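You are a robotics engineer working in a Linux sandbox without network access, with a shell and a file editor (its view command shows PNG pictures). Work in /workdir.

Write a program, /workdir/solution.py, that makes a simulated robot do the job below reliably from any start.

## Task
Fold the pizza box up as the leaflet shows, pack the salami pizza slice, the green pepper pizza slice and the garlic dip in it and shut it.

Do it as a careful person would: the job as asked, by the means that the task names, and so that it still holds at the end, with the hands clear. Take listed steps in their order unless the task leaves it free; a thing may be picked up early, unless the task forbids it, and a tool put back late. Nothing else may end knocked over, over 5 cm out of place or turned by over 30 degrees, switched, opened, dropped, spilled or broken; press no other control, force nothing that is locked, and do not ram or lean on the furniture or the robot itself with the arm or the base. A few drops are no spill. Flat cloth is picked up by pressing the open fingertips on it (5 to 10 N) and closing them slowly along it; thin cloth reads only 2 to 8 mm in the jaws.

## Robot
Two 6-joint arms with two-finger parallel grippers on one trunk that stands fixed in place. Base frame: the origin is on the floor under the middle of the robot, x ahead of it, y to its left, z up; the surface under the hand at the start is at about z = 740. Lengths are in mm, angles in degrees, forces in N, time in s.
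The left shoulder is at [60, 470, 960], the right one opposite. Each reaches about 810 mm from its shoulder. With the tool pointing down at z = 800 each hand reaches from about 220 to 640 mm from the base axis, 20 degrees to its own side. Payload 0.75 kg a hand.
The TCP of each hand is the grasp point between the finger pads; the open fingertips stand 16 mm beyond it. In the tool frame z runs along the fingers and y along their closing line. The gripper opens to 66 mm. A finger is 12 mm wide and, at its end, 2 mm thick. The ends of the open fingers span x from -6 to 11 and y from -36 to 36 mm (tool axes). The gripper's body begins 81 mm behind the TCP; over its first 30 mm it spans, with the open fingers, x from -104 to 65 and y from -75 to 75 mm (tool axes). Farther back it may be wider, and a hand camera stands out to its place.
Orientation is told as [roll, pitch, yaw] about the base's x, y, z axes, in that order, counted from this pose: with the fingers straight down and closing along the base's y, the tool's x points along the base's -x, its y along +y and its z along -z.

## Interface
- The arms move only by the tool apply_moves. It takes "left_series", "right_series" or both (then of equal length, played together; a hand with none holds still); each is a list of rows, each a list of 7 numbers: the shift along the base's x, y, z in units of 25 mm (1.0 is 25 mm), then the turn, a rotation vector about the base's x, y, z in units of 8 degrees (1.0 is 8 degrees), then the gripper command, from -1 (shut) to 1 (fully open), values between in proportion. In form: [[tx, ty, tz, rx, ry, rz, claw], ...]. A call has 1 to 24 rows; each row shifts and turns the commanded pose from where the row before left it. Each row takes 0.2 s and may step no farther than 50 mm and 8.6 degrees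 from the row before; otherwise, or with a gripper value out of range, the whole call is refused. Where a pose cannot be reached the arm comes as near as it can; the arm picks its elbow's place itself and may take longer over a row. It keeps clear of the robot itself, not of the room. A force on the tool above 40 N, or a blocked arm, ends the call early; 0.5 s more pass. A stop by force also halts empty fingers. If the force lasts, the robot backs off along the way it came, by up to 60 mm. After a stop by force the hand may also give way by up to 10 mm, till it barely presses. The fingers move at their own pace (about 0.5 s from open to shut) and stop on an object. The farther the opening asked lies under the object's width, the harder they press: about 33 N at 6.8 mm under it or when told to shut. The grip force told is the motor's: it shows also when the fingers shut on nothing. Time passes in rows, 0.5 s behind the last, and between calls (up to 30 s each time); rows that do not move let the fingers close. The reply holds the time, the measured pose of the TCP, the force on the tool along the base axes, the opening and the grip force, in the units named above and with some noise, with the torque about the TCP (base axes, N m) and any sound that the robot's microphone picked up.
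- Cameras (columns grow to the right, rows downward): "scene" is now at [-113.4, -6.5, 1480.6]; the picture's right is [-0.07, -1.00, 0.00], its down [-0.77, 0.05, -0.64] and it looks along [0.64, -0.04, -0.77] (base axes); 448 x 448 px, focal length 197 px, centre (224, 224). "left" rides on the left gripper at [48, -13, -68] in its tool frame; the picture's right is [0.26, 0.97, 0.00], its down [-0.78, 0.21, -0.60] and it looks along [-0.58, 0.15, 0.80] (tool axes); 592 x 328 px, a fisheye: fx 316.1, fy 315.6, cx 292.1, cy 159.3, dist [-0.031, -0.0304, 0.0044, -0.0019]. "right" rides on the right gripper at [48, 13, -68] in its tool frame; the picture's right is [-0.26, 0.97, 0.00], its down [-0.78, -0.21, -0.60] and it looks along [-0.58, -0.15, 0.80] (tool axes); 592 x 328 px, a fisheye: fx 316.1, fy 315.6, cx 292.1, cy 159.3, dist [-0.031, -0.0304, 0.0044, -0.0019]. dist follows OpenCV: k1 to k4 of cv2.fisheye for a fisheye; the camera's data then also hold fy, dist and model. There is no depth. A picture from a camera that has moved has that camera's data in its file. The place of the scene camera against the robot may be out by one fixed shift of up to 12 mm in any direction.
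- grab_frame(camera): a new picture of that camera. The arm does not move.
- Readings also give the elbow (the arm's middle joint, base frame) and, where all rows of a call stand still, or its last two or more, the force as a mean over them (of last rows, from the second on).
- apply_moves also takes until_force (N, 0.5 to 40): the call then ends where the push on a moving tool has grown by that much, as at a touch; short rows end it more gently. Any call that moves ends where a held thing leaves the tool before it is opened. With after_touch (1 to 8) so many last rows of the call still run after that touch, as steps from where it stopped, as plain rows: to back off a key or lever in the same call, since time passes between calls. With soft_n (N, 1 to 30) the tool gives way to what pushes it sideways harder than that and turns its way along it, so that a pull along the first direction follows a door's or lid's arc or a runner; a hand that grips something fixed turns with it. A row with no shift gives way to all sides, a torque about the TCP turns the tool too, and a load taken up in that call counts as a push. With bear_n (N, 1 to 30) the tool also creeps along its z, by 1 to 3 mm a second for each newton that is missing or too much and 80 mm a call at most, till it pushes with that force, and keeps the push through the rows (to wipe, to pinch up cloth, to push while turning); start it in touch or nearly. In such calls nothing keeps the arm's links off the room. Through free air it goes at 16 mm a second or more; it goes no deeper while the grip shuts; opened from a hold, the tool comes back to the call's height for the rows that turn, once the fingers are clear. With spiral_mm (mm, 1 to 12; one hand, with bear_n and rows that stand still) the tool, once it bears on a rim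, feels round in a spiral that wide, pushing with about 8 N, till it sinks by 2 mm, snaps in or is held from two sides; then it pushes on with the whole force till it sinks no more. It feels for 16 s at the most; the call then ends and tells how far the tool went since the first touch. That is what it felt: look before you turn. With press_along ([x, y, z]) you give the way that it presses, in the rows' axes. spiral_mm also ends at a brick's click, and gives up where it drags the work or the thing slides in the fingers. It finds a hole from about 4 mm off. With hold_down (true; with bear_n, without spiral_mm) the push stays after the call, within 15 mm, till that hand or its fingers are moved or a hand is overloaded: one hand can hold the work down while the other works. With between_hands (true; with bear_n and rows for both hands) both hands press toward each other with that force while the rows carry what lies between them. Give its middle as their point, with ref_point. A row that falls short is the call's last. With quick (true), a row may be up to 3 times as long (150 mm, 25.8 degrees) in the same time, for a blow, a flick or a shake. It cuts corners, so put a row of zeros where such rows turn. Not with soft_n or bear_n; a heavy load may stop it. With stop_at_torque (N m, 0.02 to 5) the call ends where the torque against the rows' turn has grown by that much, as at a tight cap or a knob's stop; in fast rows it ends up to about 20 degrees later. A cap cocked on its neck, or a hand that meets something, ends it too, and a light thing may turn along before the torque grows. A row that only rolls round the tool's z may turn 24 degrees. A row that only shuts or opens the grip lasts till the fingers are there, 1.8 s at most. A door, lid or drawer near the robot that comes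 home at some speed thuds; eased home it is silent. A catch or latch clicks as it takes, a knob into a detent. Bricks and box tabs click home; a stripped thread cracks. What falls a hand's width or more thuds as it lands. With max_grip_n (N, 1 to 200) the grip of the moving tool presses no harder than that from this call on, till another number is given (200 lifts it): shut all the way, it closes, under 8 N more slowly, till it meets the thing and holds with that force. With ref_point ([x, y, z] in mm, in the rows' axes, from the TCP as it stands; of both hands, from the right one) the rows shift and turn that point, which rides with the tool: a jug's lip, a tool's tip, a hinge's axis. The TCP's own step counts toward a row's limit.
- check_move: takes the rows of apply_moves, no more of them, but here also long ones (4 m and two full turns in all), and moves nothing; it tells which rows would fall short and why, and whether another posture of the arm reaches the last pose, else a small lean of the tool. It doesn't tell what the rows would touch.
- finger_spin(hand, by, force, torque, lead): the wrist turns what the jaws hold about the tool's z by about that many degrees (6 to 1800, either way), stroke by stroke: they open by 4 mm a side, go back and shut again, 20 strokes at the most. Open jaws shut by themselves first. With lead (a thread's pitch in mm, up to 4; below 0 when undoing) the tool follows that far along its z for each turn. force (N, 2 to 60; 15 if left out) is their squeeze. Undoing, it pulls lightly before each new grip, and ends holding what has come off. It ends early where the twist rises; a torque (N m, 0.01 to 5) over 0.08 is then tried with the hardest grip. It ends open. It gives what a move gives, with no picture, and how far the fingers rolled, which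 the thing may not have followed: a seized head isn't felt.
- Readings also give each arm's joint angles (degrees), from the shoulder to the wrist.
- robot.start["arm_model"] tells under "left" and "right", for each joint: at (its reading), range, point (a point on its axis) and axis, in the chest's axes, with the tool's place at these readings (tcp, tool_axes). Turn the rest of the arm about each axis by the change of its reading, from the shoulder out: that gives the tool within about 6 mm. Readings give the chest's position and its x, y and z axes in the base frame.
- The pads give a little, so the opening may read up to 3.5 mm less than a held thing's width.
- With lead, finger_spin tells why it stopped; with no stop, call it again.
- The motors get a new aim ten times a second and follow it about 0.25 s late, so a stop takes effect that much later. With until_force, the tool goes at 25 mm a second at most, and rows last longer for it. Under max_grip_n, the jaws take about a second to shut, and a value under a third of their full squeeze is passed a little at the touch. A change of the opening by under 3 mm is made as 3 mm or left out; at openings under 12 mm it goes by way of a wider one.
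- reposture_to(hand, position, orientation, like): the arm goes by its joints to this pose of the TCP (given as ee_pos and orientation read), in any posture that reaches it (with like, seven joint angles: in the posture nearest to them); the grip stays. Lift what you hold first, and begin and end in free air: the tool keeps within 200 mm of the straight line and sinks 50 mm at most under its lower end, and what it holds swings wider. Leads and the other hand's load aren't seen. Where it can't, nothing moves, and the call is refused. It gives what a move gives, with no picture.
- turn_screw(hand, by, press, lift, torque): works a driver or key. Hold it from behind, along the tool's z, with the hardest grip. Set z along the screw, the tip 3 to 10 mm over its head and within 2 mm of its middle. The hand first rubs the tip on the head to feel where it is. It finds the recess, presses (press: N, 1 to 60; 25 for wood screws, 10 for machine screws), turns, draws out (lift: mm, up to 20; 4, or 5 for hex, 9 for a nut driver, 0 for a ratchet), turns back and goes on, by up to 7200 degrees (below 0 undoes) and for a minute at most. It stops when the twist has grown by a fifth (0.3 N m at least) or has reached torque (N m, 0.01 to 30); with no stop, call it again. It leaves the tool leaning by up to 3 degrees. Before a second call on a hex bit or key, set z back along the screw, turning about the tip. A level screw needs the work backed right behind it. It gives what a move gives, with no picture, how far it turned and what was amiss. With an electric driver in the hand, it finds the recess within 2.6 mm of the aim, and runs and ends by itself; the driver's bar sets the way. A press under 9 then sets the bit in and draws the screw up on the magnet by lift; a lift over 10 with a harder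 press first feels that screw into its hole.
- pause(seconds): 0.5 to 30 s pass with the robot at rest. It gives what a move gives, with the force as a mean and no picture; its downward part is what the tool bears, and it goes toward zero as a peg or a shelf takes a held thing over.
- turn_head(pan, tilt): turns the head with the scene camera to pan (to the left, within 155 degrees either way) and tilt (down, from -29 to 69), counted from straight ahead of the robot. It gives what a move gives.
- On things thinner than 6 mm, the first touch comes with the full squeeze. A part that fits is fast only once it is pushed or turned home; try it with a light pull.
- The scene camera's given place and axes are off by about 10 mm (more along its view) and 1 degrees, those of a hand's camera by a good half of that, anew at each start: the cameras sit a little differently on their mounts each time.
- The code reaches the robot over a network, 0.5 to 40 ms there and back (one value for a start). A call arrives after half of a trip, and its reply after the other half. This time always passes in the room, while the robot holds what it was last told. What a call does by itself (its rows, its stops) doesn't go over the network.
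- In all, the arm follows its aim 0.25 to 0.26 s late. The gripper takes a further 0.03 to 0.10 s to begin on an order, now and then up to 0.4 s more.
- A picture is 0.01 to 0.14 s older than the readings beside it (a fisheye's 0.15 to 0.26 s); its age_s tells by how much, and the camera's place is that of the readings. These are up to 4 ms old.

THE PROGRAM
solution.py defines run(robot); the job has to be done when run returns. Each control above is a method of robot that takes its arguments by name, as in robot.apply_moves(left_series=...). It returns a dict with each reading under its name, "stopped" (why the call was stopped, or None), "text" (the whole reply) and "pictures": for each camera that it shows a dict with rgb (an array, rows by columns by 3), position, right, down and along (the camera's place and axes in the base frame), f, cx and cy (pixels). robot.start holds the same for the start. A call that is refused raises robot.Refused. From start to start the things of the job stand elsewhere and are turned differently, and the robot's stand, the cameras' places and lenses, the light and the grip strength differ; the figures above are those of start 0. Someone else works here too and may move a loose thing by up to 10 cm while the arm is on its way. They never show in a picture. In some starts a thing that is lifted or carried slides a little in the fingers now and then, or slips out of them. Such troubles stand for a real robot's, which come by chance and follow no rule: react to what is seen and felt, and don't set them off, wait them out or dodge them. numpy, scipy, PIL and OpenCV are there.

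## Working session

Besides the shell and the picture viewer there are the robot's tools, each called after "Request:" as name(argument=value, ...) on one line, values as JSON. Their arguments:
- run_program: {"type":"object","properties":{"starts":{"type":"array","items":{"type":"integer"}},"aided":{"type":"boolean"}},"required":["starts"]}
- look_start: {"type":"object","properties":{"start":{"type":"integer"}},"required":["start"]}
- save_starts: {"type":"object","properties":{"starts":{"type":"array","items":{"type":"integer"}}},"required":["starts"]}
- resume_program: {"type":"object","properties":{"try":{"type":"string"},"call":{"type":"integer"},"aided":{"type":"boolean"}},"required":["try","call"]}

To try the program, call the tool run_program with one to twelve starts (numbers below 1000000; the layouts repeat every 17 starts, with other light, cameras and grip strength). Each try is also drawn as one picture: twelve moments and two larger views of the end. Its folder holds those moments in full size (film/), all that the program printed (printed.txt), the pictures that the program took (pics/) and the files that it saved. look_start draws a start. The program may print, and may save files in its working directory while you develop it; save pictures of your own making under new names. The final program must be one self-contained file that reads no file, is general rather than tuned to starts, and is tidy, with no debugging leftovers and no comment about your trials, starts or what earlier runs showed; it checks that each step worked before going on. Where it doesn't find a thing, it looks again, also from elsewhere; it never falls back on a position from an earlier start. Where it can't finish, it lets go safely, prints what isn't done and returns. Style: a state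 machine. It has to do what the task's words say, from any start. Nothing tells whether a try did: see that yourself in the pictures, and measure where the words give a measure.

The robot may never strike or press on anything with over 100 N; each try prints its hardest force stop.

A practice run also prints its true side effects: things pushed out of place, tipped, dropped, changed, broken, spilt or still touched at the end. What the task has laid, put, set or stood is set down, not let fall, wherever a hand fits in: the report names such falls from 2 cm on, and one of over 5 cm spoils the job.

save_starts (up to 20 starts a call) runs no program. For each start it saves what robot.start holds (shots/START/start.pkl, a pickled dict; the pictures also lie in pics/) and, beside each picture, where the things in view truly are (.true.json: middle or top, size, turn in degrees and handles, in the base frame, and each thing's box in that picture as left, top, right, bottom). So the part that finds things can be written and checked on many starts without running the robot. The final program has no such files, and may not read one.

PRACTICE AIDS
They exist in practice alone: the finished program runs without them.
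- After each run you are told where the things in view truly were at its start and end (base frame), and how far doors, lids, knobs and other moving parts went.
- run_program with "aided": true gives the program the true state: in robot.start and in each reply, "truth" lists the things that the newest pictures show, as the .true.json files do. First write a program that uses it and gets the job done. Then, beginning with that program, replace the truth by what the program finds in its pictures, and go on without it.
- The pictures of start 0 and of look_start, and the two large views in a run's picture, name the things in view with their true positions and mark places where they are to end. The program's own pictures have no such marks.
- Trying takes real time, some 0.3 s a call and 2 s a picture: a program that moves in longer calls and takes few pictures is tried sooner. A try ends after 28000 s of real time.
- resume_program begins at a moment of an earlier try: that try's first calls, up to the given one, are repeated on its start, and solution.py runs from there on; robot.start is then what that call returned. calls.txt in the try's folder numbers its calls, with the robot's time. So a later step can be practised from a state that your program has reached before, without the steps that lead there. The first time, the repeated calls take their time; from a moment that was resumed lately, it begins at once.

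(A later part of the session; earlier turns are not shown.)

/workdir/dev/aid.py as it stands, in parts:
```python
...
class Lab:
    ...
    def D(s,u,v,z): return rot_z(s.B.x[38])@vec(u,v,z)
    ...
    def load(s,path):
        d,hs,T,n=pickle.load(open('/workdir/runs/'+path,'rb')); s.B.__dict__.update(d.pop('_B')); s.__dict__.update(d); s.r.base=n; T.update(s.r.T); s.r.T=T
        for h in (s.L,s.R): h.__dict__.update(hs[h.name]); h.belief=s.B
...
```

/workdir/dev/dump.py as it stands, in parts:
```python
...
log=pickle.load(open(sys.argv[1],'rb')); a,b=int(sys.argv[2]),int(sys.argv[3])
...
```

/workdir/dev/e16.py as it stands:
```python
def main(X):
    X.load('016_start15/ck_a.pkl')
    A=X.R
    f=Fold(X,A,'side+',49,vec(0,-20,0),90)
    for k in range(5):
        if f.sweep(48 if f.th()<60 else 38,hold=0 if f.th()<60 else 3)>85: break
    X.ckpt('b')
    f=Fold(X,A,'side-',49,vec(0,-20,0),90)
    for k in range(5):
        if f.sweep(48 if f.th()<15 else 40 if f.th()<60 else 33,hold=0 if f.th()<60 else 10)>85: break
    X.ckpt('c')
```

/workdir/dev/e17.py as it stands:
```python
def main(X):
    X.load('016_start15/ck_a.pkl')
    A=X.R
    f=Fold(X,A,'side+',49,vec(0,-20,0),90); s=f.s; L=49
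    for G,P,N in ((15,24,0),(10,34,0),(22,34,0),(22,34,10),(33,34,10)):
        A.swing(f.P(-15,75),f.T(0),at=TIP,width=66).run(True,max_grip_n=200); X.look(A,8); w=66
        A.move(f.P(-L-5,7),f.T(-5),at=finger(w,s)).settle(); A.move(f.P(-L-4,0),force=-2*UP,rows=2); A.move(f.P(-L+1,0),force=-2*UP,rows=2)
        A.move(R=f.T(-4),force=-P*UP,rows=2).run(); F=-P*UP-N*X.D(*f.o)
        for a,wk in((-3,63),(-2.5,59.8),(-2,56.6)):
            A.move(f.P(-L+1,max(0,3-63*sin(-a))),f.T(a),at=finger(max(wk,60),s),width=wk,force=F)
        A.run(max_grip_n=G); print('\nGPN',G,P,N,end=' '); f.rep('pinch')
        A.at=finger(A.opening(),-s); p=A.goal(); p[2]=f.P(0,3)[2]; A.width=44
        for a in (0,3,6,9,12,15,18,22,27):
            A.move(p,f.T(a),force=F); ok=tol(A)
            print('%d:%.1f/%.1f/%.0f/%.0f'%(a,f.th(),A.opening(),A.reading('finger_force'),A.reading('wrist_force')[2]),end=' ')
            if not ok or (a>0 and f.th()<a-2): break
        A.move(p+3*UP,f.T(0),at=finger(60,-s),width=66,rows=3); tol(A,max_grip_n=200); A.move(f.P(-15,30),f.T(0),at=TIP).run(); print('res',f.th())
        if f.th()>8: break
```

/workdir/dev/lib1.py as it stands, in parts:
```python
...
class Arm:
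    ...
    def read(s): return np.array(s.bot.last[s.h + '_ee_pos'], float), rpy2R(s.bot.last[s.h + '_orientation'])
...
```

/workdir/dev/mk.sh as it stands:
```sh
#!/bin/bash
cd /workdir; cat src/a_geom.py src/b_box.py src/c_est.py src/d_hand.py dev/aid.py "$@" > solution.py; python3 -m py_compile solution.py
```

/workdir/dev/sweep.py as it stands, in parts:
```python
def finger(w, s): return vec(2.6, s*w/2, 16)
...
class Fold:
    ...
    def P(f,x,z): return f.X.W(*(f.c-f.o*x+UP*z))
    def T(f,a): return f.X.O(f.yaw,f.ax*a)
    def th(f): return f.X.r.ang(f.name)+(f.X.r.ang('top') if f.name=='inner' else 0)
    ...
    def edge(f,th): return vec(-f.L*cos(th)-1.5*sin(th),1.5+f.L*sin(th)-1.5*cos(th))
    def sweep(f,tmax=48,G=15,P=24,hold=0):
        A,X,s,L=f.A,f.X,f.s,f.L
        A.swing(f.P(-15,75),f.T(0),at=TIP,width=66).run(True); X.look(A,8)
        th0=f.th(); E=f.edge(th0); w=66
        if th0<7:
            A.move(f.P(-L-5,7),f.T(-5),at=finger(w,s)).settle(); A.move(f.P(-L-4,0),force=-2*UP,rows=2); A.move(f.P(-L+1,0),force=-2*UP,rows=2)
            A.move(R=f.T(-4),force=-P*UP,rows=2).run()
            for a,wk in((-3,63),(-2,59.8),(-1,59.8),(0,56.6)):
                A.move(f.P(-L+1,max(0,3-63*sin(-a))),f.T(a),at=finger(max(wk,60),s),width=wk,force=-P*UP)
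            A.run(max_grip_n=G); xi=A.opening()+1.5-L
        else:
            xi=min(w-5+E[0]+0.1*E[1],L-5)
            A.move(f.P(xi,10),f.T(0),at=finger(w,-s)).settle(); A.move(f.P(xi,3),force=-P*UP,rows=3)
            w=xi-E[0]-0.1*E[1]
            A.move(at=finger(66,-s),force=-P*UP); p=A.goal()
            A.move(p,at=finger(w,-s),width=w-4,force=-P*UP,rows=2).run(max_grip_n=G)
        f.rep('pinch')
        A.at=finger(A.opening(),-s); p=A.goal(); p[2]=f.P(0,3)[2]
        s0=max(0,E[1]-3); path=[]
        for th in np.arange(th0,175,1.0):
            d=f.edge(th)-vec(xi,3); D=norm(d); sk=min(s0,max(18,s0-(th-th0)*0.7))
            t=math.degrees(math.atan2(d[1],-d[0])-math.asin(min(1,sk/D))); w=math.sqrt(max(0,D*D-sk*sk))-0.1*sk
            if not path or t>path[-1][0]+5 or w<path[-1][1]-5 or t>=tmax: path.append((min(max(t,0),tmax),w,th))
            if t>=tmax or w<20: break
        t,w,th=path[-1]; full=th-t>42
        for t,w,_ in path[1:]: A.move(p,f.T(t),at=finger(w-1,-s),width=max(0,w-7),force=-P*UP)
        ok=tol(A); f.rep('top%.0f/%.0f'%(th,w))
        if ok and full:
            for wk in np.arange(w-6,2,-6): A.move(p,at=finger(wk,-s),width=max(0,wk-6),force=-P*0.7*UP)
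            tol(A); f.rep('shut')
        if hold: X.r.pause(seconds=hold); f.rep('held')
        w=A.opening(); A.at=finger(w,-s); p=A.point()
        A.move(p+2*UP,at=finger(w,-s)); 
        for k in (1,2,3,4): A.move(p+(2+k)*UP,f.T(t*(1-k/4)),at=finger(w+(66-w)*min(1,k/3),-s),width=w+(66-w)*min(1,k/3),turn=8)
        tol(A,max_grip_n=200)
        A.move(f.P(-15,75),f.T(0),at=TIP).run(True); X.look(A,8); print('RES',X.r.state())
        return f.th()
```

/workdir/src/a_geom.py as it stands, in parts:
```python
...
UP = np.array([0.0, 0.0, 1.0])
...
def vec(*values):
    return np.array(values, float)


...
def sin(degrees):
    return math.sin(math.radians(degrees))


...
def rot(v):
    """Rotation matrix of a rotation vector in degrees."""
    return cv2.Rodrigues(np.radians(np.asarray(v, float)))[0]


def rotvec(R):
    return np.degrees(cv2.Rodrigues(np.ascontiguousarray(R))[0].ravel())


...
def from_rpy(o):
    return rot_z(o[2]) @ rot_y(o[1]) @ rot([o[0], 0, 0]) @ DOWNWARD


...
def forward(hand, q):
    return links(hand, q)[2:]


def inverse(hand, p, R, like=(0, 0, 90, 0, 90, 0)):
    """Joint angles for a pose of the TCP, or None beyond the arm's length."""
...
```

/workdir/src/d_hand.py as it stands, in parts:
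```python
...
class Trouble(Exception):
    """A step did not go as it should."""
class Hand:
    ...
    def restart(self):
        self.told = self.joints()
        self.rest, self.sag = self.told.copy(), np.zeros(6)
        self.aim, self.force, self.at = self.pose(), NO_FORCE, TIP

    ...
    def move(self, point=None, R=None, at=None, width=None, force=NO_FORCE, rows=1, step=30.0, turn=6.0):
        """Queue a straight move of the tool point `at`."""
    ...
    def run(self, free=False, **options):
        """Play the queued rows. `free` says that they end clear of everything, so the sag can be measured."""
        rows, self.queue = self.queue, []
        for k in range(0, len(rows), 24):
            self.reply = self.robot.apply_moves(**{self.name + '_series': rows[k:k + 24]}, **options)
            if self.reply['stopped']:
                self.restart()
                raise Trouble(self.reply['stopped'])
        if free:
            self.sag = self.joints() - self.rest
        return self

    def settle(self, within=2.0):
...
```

Request:
resume_program(try="016_start15", call=6, aided=true)

```text
start 15: the program ran to its end; ended at 67 s after 61 calls; force stops 0; side effects: none; picture: runs/021_start15/film.png
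truly, at the start (base frame, mm): pizza box middle [409.0, -217.0, 741.0], turned -8.0 degrees; salami pizza slice middle [542.0, 241.0, 761.0], turned -90.0 degrees; pizza box inside top [409.0, -216.0, 743.0], turned -8.0 degrees; green pepper pizza slice middle [455.0, 239.0, 761.0], turned 90.0 degrees; garlic dip middle [360.0, 240.0, 764.0], turned -90.0 degrees; pizza serving board middle [450.0, 240.0, 746.0], turned -90.0 degrees; pizza box left back ear middle [316.0, -86.0, 741.0], turned to 0.0 degrees (shut 90.0, open 0.0); pizza box lid flap middle [458.0, 113.0, 741.0], turned to 0.0 degrees (shut 90.0, open 0.0); pizza box left lid wing middle [343.0, 26.0, 741.0], turned to 0.0 degrees (shut 90.0, open 0.0); pizza box left side middle [299.0, -201.0, 741.0], turned to 0.0 degrees (shut 90.0, open 0.0); pizza box back wall middle [426.0, -102.0, 741.0], turned to -0.0 degrees (shut 90.0, open 0.0); pizza box lid middle [442.0, 8.0, 741.0], turned to 0.0 degrees (shut 90.0, open 0.0); pizza box right lid wing middle [543.0, -4.0, 741.0], turned to 0.0 degrees (shut 90.0, open 0.0); pizza box left front ear middle [282.0, -317.0, 741.0], turned to -0.0 degrees (shut 90.0, open 0.0); pizza box right back ear middle [536.0, -119.0, 741.0], turned to 0.0 degrees (shut 90.0, open 0.0); pizza box front wall middle [392.0, -332.0, 741.0], turned to -0.0 degrees (shut 90.0, open 0.0)
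truly, at the end (base frame, mm): pizza box middle [362.0, -208.0, 742.0], turned -12.0 degrees; salami pizza slice middle [542.0, 241.0, 761.0], turned -90.0 degrees; pizza box inside top [363.0, -207.0, 743.0], turned -12.0 degrees; green pepper pizza slice middle [455.0, 239.0, 761.0], turned 90.0 degrees; garlic dip middle [360.0, 240.0, 764.0], turned -90.0 degrees; pizza box right side middle [471.0, -232.0, 746.0], turned to 9.8 degrees (shut 90.0, open 0.0); pizza box right front ear middle [446.0, -347.0, 746.0], turned to 0.0 degrees (shut 90.0, open 0.0); pizza box right back ear middle [495.0, -119.0, 746.0], turned to 0.0 degrees (shut 90.0, open 0.0); pizza box front wall middle [338.0, -322.0, 742.0], turned to 0.2 degrees (shut 90.0, open 0.0); pizza box wall top middle [332.0, -349.0, 742.0], turned to -0.0 degrees (shut 90.0, open 0.0); pizza box back wall middle [387.0, -95.0, 741.0], turned to -0.0 degrees (shut 90.0, open 0.0); pizza box inner wall middle [326.0, -376.0, 742.0], turned to -0.0 degrees (shut 90.0, open 0.0); pizza box left side middle [254.0, -185.0, 742.0], turned to 0.0 degrees (shut 90.0, open 0.0); pizza box right lid wing middle [510.0, -4.0, 742.0], turned to 0.0 degrees (shut 90.0, open 0.0); pizza box left front ear middle [229.0, -300.0, 742.0], turned to 0.1 degrees (shut 90.0, open 0.0); pizza box left back ear middle [278.0, -72.0, 742.0], turned to 0.1 degrees (shut 90.0, open 0.0)
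truly, parts that move: pizza box left back ear turns from 90 (shut) to 0 (open) degrees: 0 at the start, 0 to 0.1 on the way, 0.1 at the end; pizza box lid flap turns from 90 (shut) to 0 (open) degrees: 0 at the start, 0 to 0 on the way, 0 at the end; pizza box left lid wing turns from 90 (shut) to 0 (open) degrees: 0 at the start, 0 to 0 on the way, 0 at the end; pizza box left side turns from 90 (shut) to 0 (open) degrees: 0 at the start, 0 to 0 on the way, 0 at the end; pizza box back wall turns from 90 (shut) to 0 (open) degrees: -0 at the start, -0 to -0 on the way, -0 at the end; pizza box lid turns from 90 (shut) to 0 (open) degrees: 0 at the start, 0 to 0 on the way, 0 at the end; pizza box right lid wing turns from 90 (shut) to 0 (open) degrees: 0 at the start, 0 to 0 on the way, 0 at the end; pizza box left front ear turns from 90 (shut) to 0 (open) degrees: -0 at the start, -0 to 0.1 on the way, 0.1 at the end

GPN 15 24 0 pinch in 12,3.4 out -47,1.1 F14 o58/6 a=1 | 0:3.4/58.1/13/17 3:7.2/58.1/16/15 6:10.2/55.5/12/14 9:0.0/44.8/0/13 res 0.0

GPN 10 34 0 pinch in 15,3.3 out -45,0.4 F18 o60/13 a=0 | 0:3.2/60.0/12/24 3:6.9/59.7/12/21 6:10.3/59.7/11/20 9:14.2/59.3/10/18 12:17.6/58.9/10/17 15:3.1/43.7/0/18 res 3.1

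GPN 22 34 0 pinch in 13,3.4 out -46,0.9 F21 o59/8 a=4 | 0:7.0/58.9/19/21 3:10.3/58.9/19/22 6:13.7/58.5/18/22 9:17.2/58.5/17/20 12:4.6/45.2/0/17 res 4.6

GPN 22 34 10 pinch in 17,3.5 out -42,0.3 F20 o59/7 a=4 | 0:6.7/53.6/20/27 3:9.9/53.2/19/26 6:13.0/53.2/18/24 9:16.1/52.8/18/24 12:19.4/52.8/17/22 15:22.7/52.4/19/23 18:23.3/48.3/14/25 22:27.5/48.3/13/24 27:32.0/47.1/11/24 res 9.8
```

```bash
cd /workdir; python3 - <<'E'
s=open('src/d_hand.py').read()
s=s.replace("""            if self.reply['stopped']:
                self.restart()
                raise Trouble(self.reply['stopped'])
""","""            if self.reply['stopped']:
                self.restart()
                raise Trouble(self.reply['stopped'])
            if 'out of reach' in self.reply['text']:
                self.restart()
                raise Trouble('the %s hand fell short' % self.name)
""")
open('src/d_hand.py','w').write(s)
s=open('dev/sweep.py').read()
s=s.replace("def sweep(f,tmax=48,G=15,P=24,hold=0):","def sweep(f,tmax=48,G=18,P=28,hold=0,N=9):")
s=s.replace("th0=f.th(); E=f.edge(th0); w=66","th0=f.th(); E=f.edge(th0); w=66; F=-P*UP-N*X.D(*f.o)")
s=s.replace("""((-3,63),(-2,59.8),(-1,59.8),(0,56.6)):
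                A.move(f.P(-L+1,max(0,3-63*sin(-a))),f.T(a),at=finger(max(wk,60),s),width=wk,force=-P*UP)""","""((-3,63),(-2.5,59.8),(-2,56.6)):
                A.move(f.P(-L+1,max(0,3-63*sin(-a))),f.T(a),at=finger(max(wk,60),s),width=wk,force=F)""")
s=s.replace("width=max(0,w-7),force=-P*UP)","width=max(0,w-9),force=F if th0<20 else -P*0.7*UP-N*0.5*X.D(*f.o))")
s=s.replace("force=-P*0.7*UP)\n","force=-P*0.6*UP-N*0.4*X.D(*f.o))\n")
open('dev/sweep.py','w').write(s)
E
dev/mk.sh dev/sweep.py dev/e16.py
```

```text
(no output)
```

Request:
resume_program(try="016_start15", call=6, aided=true)

```text
start 15: the program ran to its end; ended at 83 s after 61 calls; force stops 1, the hardest at 40 N; side effects: none; picture: runs/022_start15/film.png
truly, at the start (base frame, mm): pizza box middle [409.0, -217.0, 741.0], turned -8.0 degrees; salami pizza slice middle [542.0, 241.0, 761.0], turned -90.0 degrees; pizza box inside top [409.0, -216.0, 743.0], turned -8.0 degrees; green pepper pizza slice middle [455.0, 239.0, 761.0], turned 90.0 degrees; garlic dip middle [360.0, 240.0, 764.0], turned -90.0 degrees; pizza serving board middle [450.0, 240.0, 746.0], turned -90.0 degrees; pizza box left back ear middle [316.0, -86.0, 741.0], turned to 0.0 degrees (shut 90.0, open 0.0); pizza box lid flap middle [458.0, 113.0, 741.0], turned to 0.0 degrees (shut 90.0, open 0.0); pizza box left lid wing middle [343.0, 26.0, 741.0], turned to 0.0 degrees (shut 90.0, open 0.0); pizza box left side middle [299.0, -201.0, 741.0], turned to 0.0 degrees (shut 90.0, open 0.0); pizza box back wall middle [426.0, -102.0, 741.0], turned to -0.0 degrees (shut 90.0, open 0.0); pizza box lid middle [442.0, 8.0, 741.0], turned to 0.0 degrees (shut 90.0, open 0.0); pizza box right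 lid wing middle [543.0, -4.0, 741.0], turned to 0.0 degrees (shut 90.0, open 0.0); pizza box left front ear middle [282.0, -317.0, 741.0], turned to -0.0 degrees (shut 90.0, open 0.0); pizza box right back ear middle [536.0, -119.0, 741.0], turned to 0.0 degrees (shut 90.0, open 0.0); pizza box front wall middle [392.0, -332.0, 741.0], turned to -0.0 degrees (shut 90.0, open 0.0)
truly, at the end (base frame, mm): pizza box middle [279.0, -179.0, 742.0], turned -13.0 degrees; salami pizza slice middle [541.0, 245.0, 761.0], turned -94.0 degrees; pizza box inside top [279.0, -177.0, 743.0], turned -13.0 degrees; green pepper pizza slice middle [454.0, 250.0, 761.0], turned 86.0 degrees; garlic dip middle [359.0, 256.0, 764.0], turned -94.0 degrees; pizza box left side middle [170.0, -154.0, 742.0], turned to 0.0 degrees (shut 90.0, open 0.0); pizza box left front ear middle [144.0, -269.0, 741.0], turned to -0.1 degrees (shut 90.0, open 0.0); pizza box front wall middle [253.0, -292.0, 742.0], turned to 0.4 degrees (shut 90.0, open 0.0); pizza box wall top middle [247.0, -320.0, 742.0], turned to -0.1 degrees (shut 90.0, open 0.0); pizza box left back ear middle [196.0, -42.0, 742.0], turned to 0.1 degrees (shut 90.0, open 0.0); pizza box back wall middle [305.0, -66.0, 742.0], turned to 0.0 degrees (shut 90.0, open 0.0); pizza box right side middle [382.0, -203.0, 757.0], turned to 40.1 degrees (shut 90.0, open 0.0); pizza box inner wall middle [241.0, -346.0, 742.0], turned to -0.0 degrees (shut 90.0, open 0.0); pizza box right front ear middle [355.0, -317.0, 757.0], turned to -0.0 degrees (shut 90.0, open 0.0); pizza box right back ear middle [407.0, -90.0, 757.0], turned to 0.1 degrees (shut 90.0, open 0.0); pizza box left lid wing middle [232.0, 68.0, 742.0], turned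 to 0.0 degrees (shut 90.0, open 0.0)
truly, parts that move: pizza box left back ear turns from 90 (shut) to 0 (open) degrees: 0 at the start, 0 to 0.2 on the way, 0.1 at the end; pizza box lid flap turns from 90 (shut) to 0 (open) degrees: 0 at the start, 0 to 0 on the way, 0 at the end; pizza box left lid wing turns from 90 (shut) to 0 (open) degrees: 0 at the start, 0 to 0 on the way, 0 at the end; pizza box left side turns from 90 (shut) to 0 (open) degrees: 0 at the start, 0 to 0 on the way, 0 at the end; pizza box back wall turns from 90 (shut) to 0 (open) degrees: -0 at the start, -0 to 0.1 on the way, 0 at the end; pizza box lid turns from 90 (shut) to 0 (open) degrees: 0 at the start, 0 to 0 on the way, 0 at the end; pizza box right lid wing turns from 90 (shut) to 0 (open) degrees: 0 at the start, 0 to 0.1 on the way, 0.1 at the end; pizza box left front ear turns from 90 (shut) to 0 (open) degrees: -0 at the start, -0.1 to 0.1 on the way, -0.1 at the end
pinch in 18,3.6 out -39,0.4 F18 o58/4 a=0 | top60/54 in 19,6.0 out -14,36.1 F31 o45/0 a=0 | RES 384,-208,741 y-10 t0 
pinch in 17,3.6 out -41,0.5 F16 o58/5 a=0 | top61/54 in 17,5.9 out -13,34.0 F33 o41/0 a=8 | RES 365,-203,742 y-12 t0 si+=8
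pinch in 13,3.4 out -47,3.9 F19 o61/13 a=9 | top67/54 in 19,5.9 out -15,37.0 F32 o46/10 a=44 | RES 339,-196,742 y-13 t0 si+=17
pinch in 15,3.0 out -44,3.3 F17 o60/10 a=18 | top79/51 in 23,5.8 out -9,35.4 F33 o43/12 a=61 | look right 11 0.12 1.8 [ 342.4 -195.5  -12.7  740. ]
RES 308,-187,742 y-12 t0 si+=29
pinch in 20,2.6 out -40,3.1 F19 o60/9 a=31 | top94/46 in 24,5.5 out -3,31.5 F24 o38/8 a=76 | stop stopped in row 7 (right hand): the force on the tool passed its limit 
shut in 26,5.1 out -5,37.2 F2 o45/28 a=63 | look right 26 0.36 2.7 [ 310.  -190.2  -11.5  740. ]
RES 279,-179,742 y-13 t0 si+=40
CK b 66
TROUBLE the right hand fell short 279,-179,742 y-13 t0 si+=40
```

```bash
cd /workdir; cat dev/dump.py; python3 dev/dump.py runs/022_start15/log.pkl 20 62 | cut -c1-200
```

```text
import pickle,sys
exec(open('/workdir/dev/base0.py').read()); exec(open('/workdir/dev/kin.py').read())
np.set_printoptions(precision=1,suppress=True,linewidth=220)
log=pickle.load(open(sys.argv[1],'rb')); a,b=int(sys.argv[2]),int(sys.argv[3])
def short(k): k=k.replace('pizza box ',''); return ''.join(w[0] for w in k.split()) if ' ' in k else k
for i,(n,kw,r) in enumerate(log):
    if not a<=i<b: continue
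    if n=='note': print(i,'NOTE',*kw); continue
    hs=[h for h in ('left','right') if h+'_series' in kw or n=='start']
    t=r.get('truth'); t=(t['things'] if isinstance(t,dict) else t) or []
    bx=[x for x in t if x['name']=='pizza box']
    s=' '.join('%s=%.0f'%(short(x['name']),x['now']) for x in t if abs(x.get('now',0))>1)
    if n=='grab_frame': print(i,'pic',kw['camera'],s); continue
    print(i,' '.join('%s%d %s %s F%s o%.0f'%(h[0],len(kw.get(h+'_series',[])),np.array(r[h+'_ee_pos']),np.array(r[h+'_orientation']).round().astype(int),np.array(r[h+'_wrist_force']).round().astype(int),r[h+'_opening']) for h in hs),(bx[0]['centre'],bx[0]['yaw'],bx[0].get('tilt')) if bx else '',s,r.get('stopped') or '')
20 r6 [ 489.  -247.3  758.2] [ 4 -1 82] F[12  3 24] o66 ([384.0, -208.0, 741.0], -10.0, 0)  
21 r3 [ 480.3 -247.1  758.1] [ 4  0 83] F[18  0 16] o58 ([378.0, -208.0, 742.0], -11.0, 0)  
22 r11 [ 459.7 -247.2  772.2] [-43   0  82] F[ 9 -9 33] o41 ([369.0, -205.0, 741.0], -12.0, 0) rs=8 
23 r10 [ 483.  -245.4  767.8] [ 2 -1 83] F[-5 -2  2] o66 ([365.0, -203.0, 742.0], -12.0, 0) rs=8 
24 r3 [ 482.7 -243.6  826.7] [ 2  0 83] F[ 0 -1 -4] o66 ([365.0, -203.0, 742.0], -12.0, 0) rs=8 
25 r1 [ 483.2 -243.1  827.6] [ 2  0 83] F[ 0 -1 -4] o66 ([365.0, -203.0, 742.0], -12.0, 0) rs=8 
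26 pic right rs=8
27 NOTE belief right [ 27.6  35.2  83.4   1.6  62.9 -55.8] [   0.     0.     0.     0.     0.     0.    -0.    -0.    -0.    -0.    -0.     0.    -0.    -0.    -0.    -0.    -0.    -0.     0.5   -0.1 
    0.     0.8    0.3   -0.1    0.   387.7 -209.1   -9.9  740.     0.1   -0.    -0.    -0.     0.     0.     8.2    0.     0.1    0.1    0.     0.     0.2    0. ] [[ 2.4 -0.  -0.  ...  0.   0.   0. ]
 [-0.   1.  -0.8 ...  0.   0.   0. ]
 [-0.  -0.8  1.8 ...  0.   0.   0. ]
 ...
 [ 0.   0.   0.  ...  0.1  0.   0. ]
 [ 0.   0.   0.  ...  0.   0.1  0. ]
 [ 0.   0.   0.  ...  0.   0.   9. ]] {'right': (array([ 51.7,   6. , -61.9]), array([[-0.3,  1. ,  0. ],
       [-0.8, -0.2, -0.6],
       [-0.6, -0.2,  0.8]]))}
28 r1 [ 463.3 -240.8  833.3] [ 1  0 81] F[ 6  4 -3] o66 ([365.0, -203.0, 742.0], -12.0, 0) rs=8 
29 r1 [ 463.  -241.3  833.1] [ 1  0 81] F[ 7  3 -2] o66 ([365.0, -203.0, 742.0], -12.0, 0) rs=8 
30 pic right rs=8
31 NOTE belief right [ 29.2  31.3  89.2   1.1  60.2 -52.5] [  -0.     0.    -0.     0.     0.     0.    -0.    -0.    -0.    -0.    -0.     0.    -0.    -0.    -0.    -0.    -0.     0.     0.5   -0.1 
    0.     0.8    0.3   -0.2    0.   368.1 -203.3  -11.9  740.     0.1   -0.    -0.    -0.     0.     0.     8.2    0.     0.1    0.1    0.     0.     0.2    0. ] [[ 2.4 -0.  -0.  ...  0.   0.   0. ]
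 [-0.   1.  -0.8 ...  0.   0.   0. ]
 [-0.  -0.8  1.8 ...  0.   0.   0. ]
 ...
 [ 0.   0.   0.  ...  0.1  0.   0. ]
 [ 0.   0.   0.  ...  0.   0.1  0. ]
 [ 0.   0.   0.  ...  0.   0.   9. ]] {'right': (array([ 51.7,   6. , -61.9]), array([[-0.3,  1. ,  0. ],
       [-0.8, -0.2, -0.6],
       [-0.6, -0.2,  0.8]]))}
32 r3 [ 466.7 -243.2  770.2] [ 1 -1 80] F[-3 -1  2] o66 ([365.0, -203.0, 742.0], -12.0, 0) rs=8 
33 r1 [ 464.8 -246.7  764.2] [ 2  0 81] F[-5 -3  2] o66 ([365.0, -203.0, 742.0], -12.0, 0) rs=8 
34 r1 [ 465.5 -243.8  765.2] [ 2  0 80] F[-4 -3  1] o66 ([365.0, -203.0, 742.0], -12.0, 0) rs=8 
35 r6 [ 463.5 -244.8  759.5] [ 1  0 81] F[ 1  0 19] o61 ([365.0, -203.0, 741.0], -12.0, 0) rs=9 
36 r9 [ 439.6 -242.1  774. ] [-43   0  79] F[10 -8 32] o46 ([344.0, -198.0, 741.0], -13.0, 0) rs=44 
37 r10 [ 462.5 -242.9  769.5] [ 1  0 80] F[-5 -3  2] o66 ([339.0, -196.0, 742.0], -13.0, 0) rs=17 
38 r3 [ 464.6 -241.2  829.3] [ 1  0 81] F[ 0  0 -3] o66 ([339.0, -196.0, 742.0], -13.0, 0) rs=17 
39 r1 [ 464.5 -241.2  829.4] [ 1  0 81] F[ 0  0 -4] o66 ([339.0, -196.0, 742.0], -13.0, 0) rs=17 
40 pic right rs=17
41 NOTE belief right [ 29.2  32.2  88.4   0.8  60.6 -51.8] [  -0.     0.    -0.     0.     0.     0.    -0.    -0.    -0.    -0.    -0.     0.     0.    -0.    -0.    -0.    -0.     0.     0.5   -0.1 
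    0.     0.9    0.3   -0.2    0.   368.5 -203.1  -11.9  740.     0.1   -0.    -0.    -0.     0.     0.    17.2    0.     0.1    0.1    0.     0.     0.1    0. ] [[ 2.4 -0.  -0.  ...  0.   0.   0. ]
 [-0.   1.  -0.8 ...  0.   0.   0. ]
 [-0.  -0.8  1.8 ...  0.   0.   0. ]
 ...
 [ 0.   0.   0.  ...  0.1  0.   0. ]
 [ 0.   0.   0.  ...  0.   9.   0. ]
 [ 0.   0.   0.  ...  0.   0.   9. ]] {'right': (array([ 51.7,   6. , -61.9]), array([[-0.3,  1. ,  0. ],
       [-0.8, -0.2, -0.6],
       [-0.6, -0.2,  0.8]]))}
42 r1 [ 436.  -237.8  834.1] [ 1 -1 80] F[ 6  3 -2] o66 ([339.0, -196.0, 742.0], -13.0, 0) rs=17 
43 r1 [ 435.1 -238.1  833.6] [ 1 -1 80] F[ 6  3 -2] o66 ([339.0, -196.0, 742.0], -13.0, 0) rs=17 
44 pic right rs=17
45 NOTE belief right [ 31.2  27.5  95.9   1.3  57.  -49.9] [  -0.     0.    -0.     0.    -0.     0.     0.    -0.    -0.    -0.    -0.     0.     0.    -0.    -0.    -0.    -0.     0.     0.5   -0.  
    0.     0.9    0.3   -0.2    0.   341.7 -197.6  -12.7  740.     0.1   -0.    -0.    -0.     0.     0.    17.2    0.     0.1    0.1    0.     0.     0.1    0. ] [[ 2.4 -0.  -0.  ...  0.   0.   0. ]
 [-0.   1.  -0.8 ...  0.   0.   0. ]
 [-0.  -0.8  1.8 ...  0.   0.   0. ]
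 ...
 [ 0.   0.   0.  ...  0.1  0.   0. ]
 [ 0.   0.   0.  ...  0.   0.1  0. ]
 [ 0.   0.   0.  ...  0.   0.   9. ]] {'right': (array([ 51.7,   6. , -61.9]), array([[-0.3,  1. ,  0. ],
       [-0.8, -0.2, -0.6],
       [-0.6, -0.2,  0.8]]))}
46 r3 [ 436.8 -238.2  768.4] [ 1  0 80] F[-4 -1  1] o66 ([339.0, -196.0, 742.0], -13.0, 0) rs=17 
47 r1 [ 436.7 -239.3  765.4] [ 2  0 80] F[-4 -4  2] o66 ([339.0, -196.0, 742.0], -13.0, 0) rs=17 
48 r1 [ 438.5 -236.3  765.8] [ 1  0 80] F[-4 -3  2] o66 ([339.0, -196.0, 742.0], -13.0, 0) rs=17 
49 r6 [ 434.5 -238.9  759.4] [ 1  0 80] F[ 2  1 17] o60 ([338.0, -195.0, 741.0], -13.0, 0) rs=18 
50 r9 [ 408.7 -233.9  773.5] [-44   0  79] F[10 -8 33] o43 ([315.0, -190.0, 741.0], -13.0, 0) rs=61 
51 r10 [ 430.3 -235.1  768.9] [ 1  0 80] F[-5 -3  2] o66 ([308.0, -187.0, 742.0], -12.0, 0) rs=29 
52 r3 [ 436.4 -235.2  830. ] [ 2  0 80] F[-1  0 -4] o66 ([308.0, -187.0, 742.0], -12.0, 0) rs=29 
53 r1 [ 436.2 -235.4  830. ] [ 2  0 80] F[ 0  1 -4] o66 ([308.0, -187.0, 742.0], -12.0, 0) rs=29 
54 pic right rs=29
55 NOTE belief right [ 31.5  28.9  94.3   1.1  58.3 -48.7] [  -0.     0.     0.     0.    -0.     0.     0.    -0.    -0.    -0.    -0.     0.    -0.    -0.    -0.    -0.    -0.     0.     0.5   -0.1 
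    0.     0.9    0.3   -0.2    0.   342.4 -195.5  -12.7  740.     0.2   -0.    -0.    -0.     0.    -0.    29.3    0.     0.1    0.1    0.    -0.     0.1    0. ] [[ 2.4 -0.  -0.  ...  0.   0.   0. ]
 [-0.   1.  -0.8 ...  0.   0.   0. ]
 [-0.  -0.8  1.8 ...  0.   0.   0. ]
 ...
 [ 0.   0.   0.  ...  0.1  0.   0. ]
 [ 0.   0.   0.  ...  0.   9.   0. ]
 [ 0.   0.   0.  ...  0.   0.   9. ]] {'right': (array([ 51.7,   6. , -61.9]), array([[-0.3,  1. ,  0. ],
       [-0.8, -0.2, -0.6],
       [-0.6, -0.2,  0.8]]))}
56 r1 [ 436.4 -236.4  831.2] [ 1  0 80] F[ 6  4 -2] o66 ([308.0, -187.0, 742.0], -12.0, 0) rs=29 
57 r1 [ 436.  -236.7  831.2] [ 1  0 80] F[ 6  4 -2] o66 ([308.0, -187.0, 742.0], -12.0, 0) rs=29 
58 pic right rs=29
59 NOTE belief right [ 31.4  28.2  95.2   1.1  57.4 -48.9] [  -0.     0.     0.     0.    -0.     0.     0.    -0.    -0.    -0.    -0.     0.    -0.    -0.    -0.    -0.    -0.     0.     0.5   -0.1 
    0.     0.9    0.3   -0.2    0.   342.4 -195.5  -12.7  740.     0.2   -0.    -0.    -0.     0.    -0.    29.3    0.     0.1    0.1    0.    -0.     0.1    0. ] [[ 2.4 -0.  -0.  ...  0.   0.   0. ]
 [-0.   1.  -0.8 ...  0.   0.   0. ]
 [-0.  -0.8  1.8 ...  0.   0.   0. ]
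 ...
 [ 0.   0.   0.  ...  0.1  0.   0. ]
 [ 0.   0.   0.  ...  0.   9.   0. ]
 [ 0.   0.   0.  ...  0.   0.   9. ]] {'right': (array([ 51.7,   6. , -61.9]), array([[-0.3,  1. ,  0. ],
       [-0.8, -0.2, -0.6],
       [-0.6, -0.2,  0.8]]))}
60 r3 [ 400.9 -229.2  771. ] [ 1  0 81] F[0 1 2] o66 ([308.0, -187.0, 742.0], -12.0, 0) rs=29 
61 r1 [ 401.  -230.2  765.4] [ 1  0 82] F[-4 -2  2] o66 ([308.0, -187.0, 742.0], -12.0, 0) rs=29 
```

```bash
cd /workdir; sed -i "s/    if n=='note': print(i,'NOTE',\*kw); continue/    if n=='note': continue/" dev/dump.py; cat > /tmp/q.py <<'E'
import pickle,sys
exec(open('/workdir/src/a_geom.py').read())
np.set_printoptions(precision=1,suppress=True,linewidth=200)
for run,ids in (('022_start15',(21,22,35,36,49,50)),):
    l=pickle.load(open('/workdir/runs/%s/log.pkl'%run,'rb'))
    r0=l[0][2]
    for i in ids:
        r=l[i][2]; F=np.array(r['right_wrist_force']); M=np.array(r['right_moment'])*1000; p=np.array(r['right_ee_pos']); R=from_rpy(r['right_orientation'])
        c=np.cross(F,M)/(F@F); c=c+F*((743-p[2]-c[2])/F[2])
        tip=R@vec(2.6,r['right_opening']/2,16)
        print(i,F,M,'cop',c,'tip',tip,r['right_joint angles'])
E
python3 /tmp/q.py; ls runs/022_start15/film
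```

```text
21 [18.   0.4 16.1] [-100. -500.  120.] cop [ 14.2  -6.5 -15.1] tip [-30.3   1.2 -13.7] [26.9, 43.3, 0.0, 83.7, 3.0, 56.8, -57.6]
22 [ 8.7 -8.9 33.4] [-260.  300.  160.] cop [-16.7  -0.1 -29.2] tip [ -4.5  -2.2 -25.8] [42.5, 32.8, 0.0, 118.0, -92.3, 32.1, 44.0]
35 [ 0.9 -0.1 19.4] [ 60. 720.  20.] cop [-37.9   3.1 -16.5] tip [-30.7   2.3 -15.5] [29.0, 39.4, 0.0, 91.1, 0.6, 50.3, -52.3]
36 [ 9.8 -8.3 32.2] [ 120.  380. -160.] cop [-19.7  13.5 -31. ] tip [ -6.3  -1.3 -27.4] [45.7, 31.8, 0.0, 119.6, -88.4, 34.4, 45.8]
49 [ 2.2  0.9 17. ] [200. 580. -10.] cop [-36.1  10.5 -16.4] tip [-30.1   2.7 -15.4] [31.4, 36.4, 0.0, 97.2, 0.8, 47.3, -49.2]
50 [ 9.7 -8.3 32.9] [-100.  350.   90.] cop [-19.4   4.9 -30.5] tip [ -5.1  -1.7 -26.5] [50.9, 31.0, 0.0, 122.6, -86.6, 37.7, 49.4]
00_8s.png
01_13s.png
02_20s.png
03_32s.png
04_37s.png
05_43s.png
06_49s.png
07_55s.png
08_62s.png
09_74s.png
10_80s.png
11_83s.png
```

```bash
cd /workdir; cat > /tmp/q.py <<'E'
import pickle,sys
exec(open('/workdir/src/a_geom.py').read())
np.set_printoptions(precision=1,suppress=True,linewidth=200)
l=pickle.load(open('/workdir/runs/022_start15/log.pkl','rb'))
d,hs,T,n=pickle.load(open('/workdir/runs/016_start15/ck_a.pkl','rb'))
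p,R=forward('right',hs['right']['told'])
for i,(n,kw,r) in enumerate(l[:52]):
    if n!='apply_moves': continue
    for row in kw.get('right_series',[]): p=p+25*np.array(row[:3]); R=rot(8*np.array(row[3:6]))@R
    if i in (20,21,22,24,35,36,49,50):
        rough=np.array(r['right_joint angles'])[[0,1,3,4,5,6]]
        pa=np.array(r['right_ee_pos']); Ra=from_rpy(r['right_orientation']); q=inverse('right',pa,Ra,rough); qt=inverse('right',p,R,rough)
        F=np.array(r['right_wrist_force']); M=np.array(r['right_moment'])
        tau=[]
        for e in np.eye(6):
            p1,R1=forward('right',q+0.01*e); tau.append((F@(p1-pa)/1000+M@np.radians(rotvec(R1@Ra.T)))/np.radians(0.01))
        tau=np.array(tau)
        print(i,'dp',pa-p,'dR',rotvec(Ra@R.T),'dq',q-qt,'tau',tau,'k',tau/np.radians(q-qt))
E
python3 /tmp/q.py
```

```text
20 dp [24.5  4.  32.9] dR [ 2.5 -3.4 -0.2] dq [-1.2 -2.8 -2.6  0.7  1.3 -1.3] tau [ -1.1 -14.4 -10.6  -0.7  -2.7  -0.2] k [  52.5  298.9  236.8  -58.2 -124.6    6.6]
21 dp [ 31.6 -10.2  28.5] dR [ 2.3 -3.2 -1.5] dq [-3.1 -2.3 -2.6  0.4  1.  -1.8] tau [ -3.7 -11.3 -10.2  -1.4  -3.5  -0.1] k [  68.2  283.   228.9 -189.9 -194.1    3.7]
22 dp [ 36.8 -16.   42.1] dR [ 1.6 -3.7 -3. ] dq [-4.7 -5.1 -1.1  1.7  0.5 -4.7] tau [ -5.3 -14.5  -7.5  -1.8   5.2  -0.3] k [ 64.5 162.9 394.  -61.4 658.5   3.9]
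24 dp [ -6.4  -6.2 -10.6] dR [-0.4  3.6  0.1] dq [-0.8  1.5 -0.5  1.5  2.3 -1.6] tau [-0.6  2.   1.2 -0.3  0.  -0.1] k [  39.5   74.6 -137.4  -10.6    0.7    2.2]
35 dp [ 5.   2.2 19.2] dR [ 1.5  0.6 -0.3] dq [-0.8 -1.8 -1.3  2.1  2.8 -1.9] tau [-0.2 -8.5 -4.1  0.2  0.5 -0. ] k [ 17.  276.3 183.    6.5  10.3   0.6]
36 dp [ 36.6 -16.   40.4] dR [ 2.1 -3.1 -3.9] dq [-5.1 -5.2 -1.2  2.6  0.3 -4.9] tau [ -5.5 -13.8  -7.2  -1.6   5.    0.2] k [ 62.5 151.8 350.7 -33.7 816.1  -1.8]
49 dp [ 6.3  2.6 18.2] dR [ 1.7  0.5 -0.3] dq [-0.9 -1.7 -1.3  2.3  2.6 -2.2] tau [-0.2 -7.6 -4.2  0.3 -0.   0. ] k [ 11.6 247.7 187.    8.1  -0.5  -0.2]
50 dp [ 33.4 -12.   38.6] dR [ 1.8 -3.2 -3.2] dq [-4.6 -5.2 -0.7  1.5  1.  -4.1] tau [ -5.1 -12.9  -6.1  -1.8   5.3  -0.2] k [ 63.8 141.1 523.2 -71.7 312.3   2.5]
```

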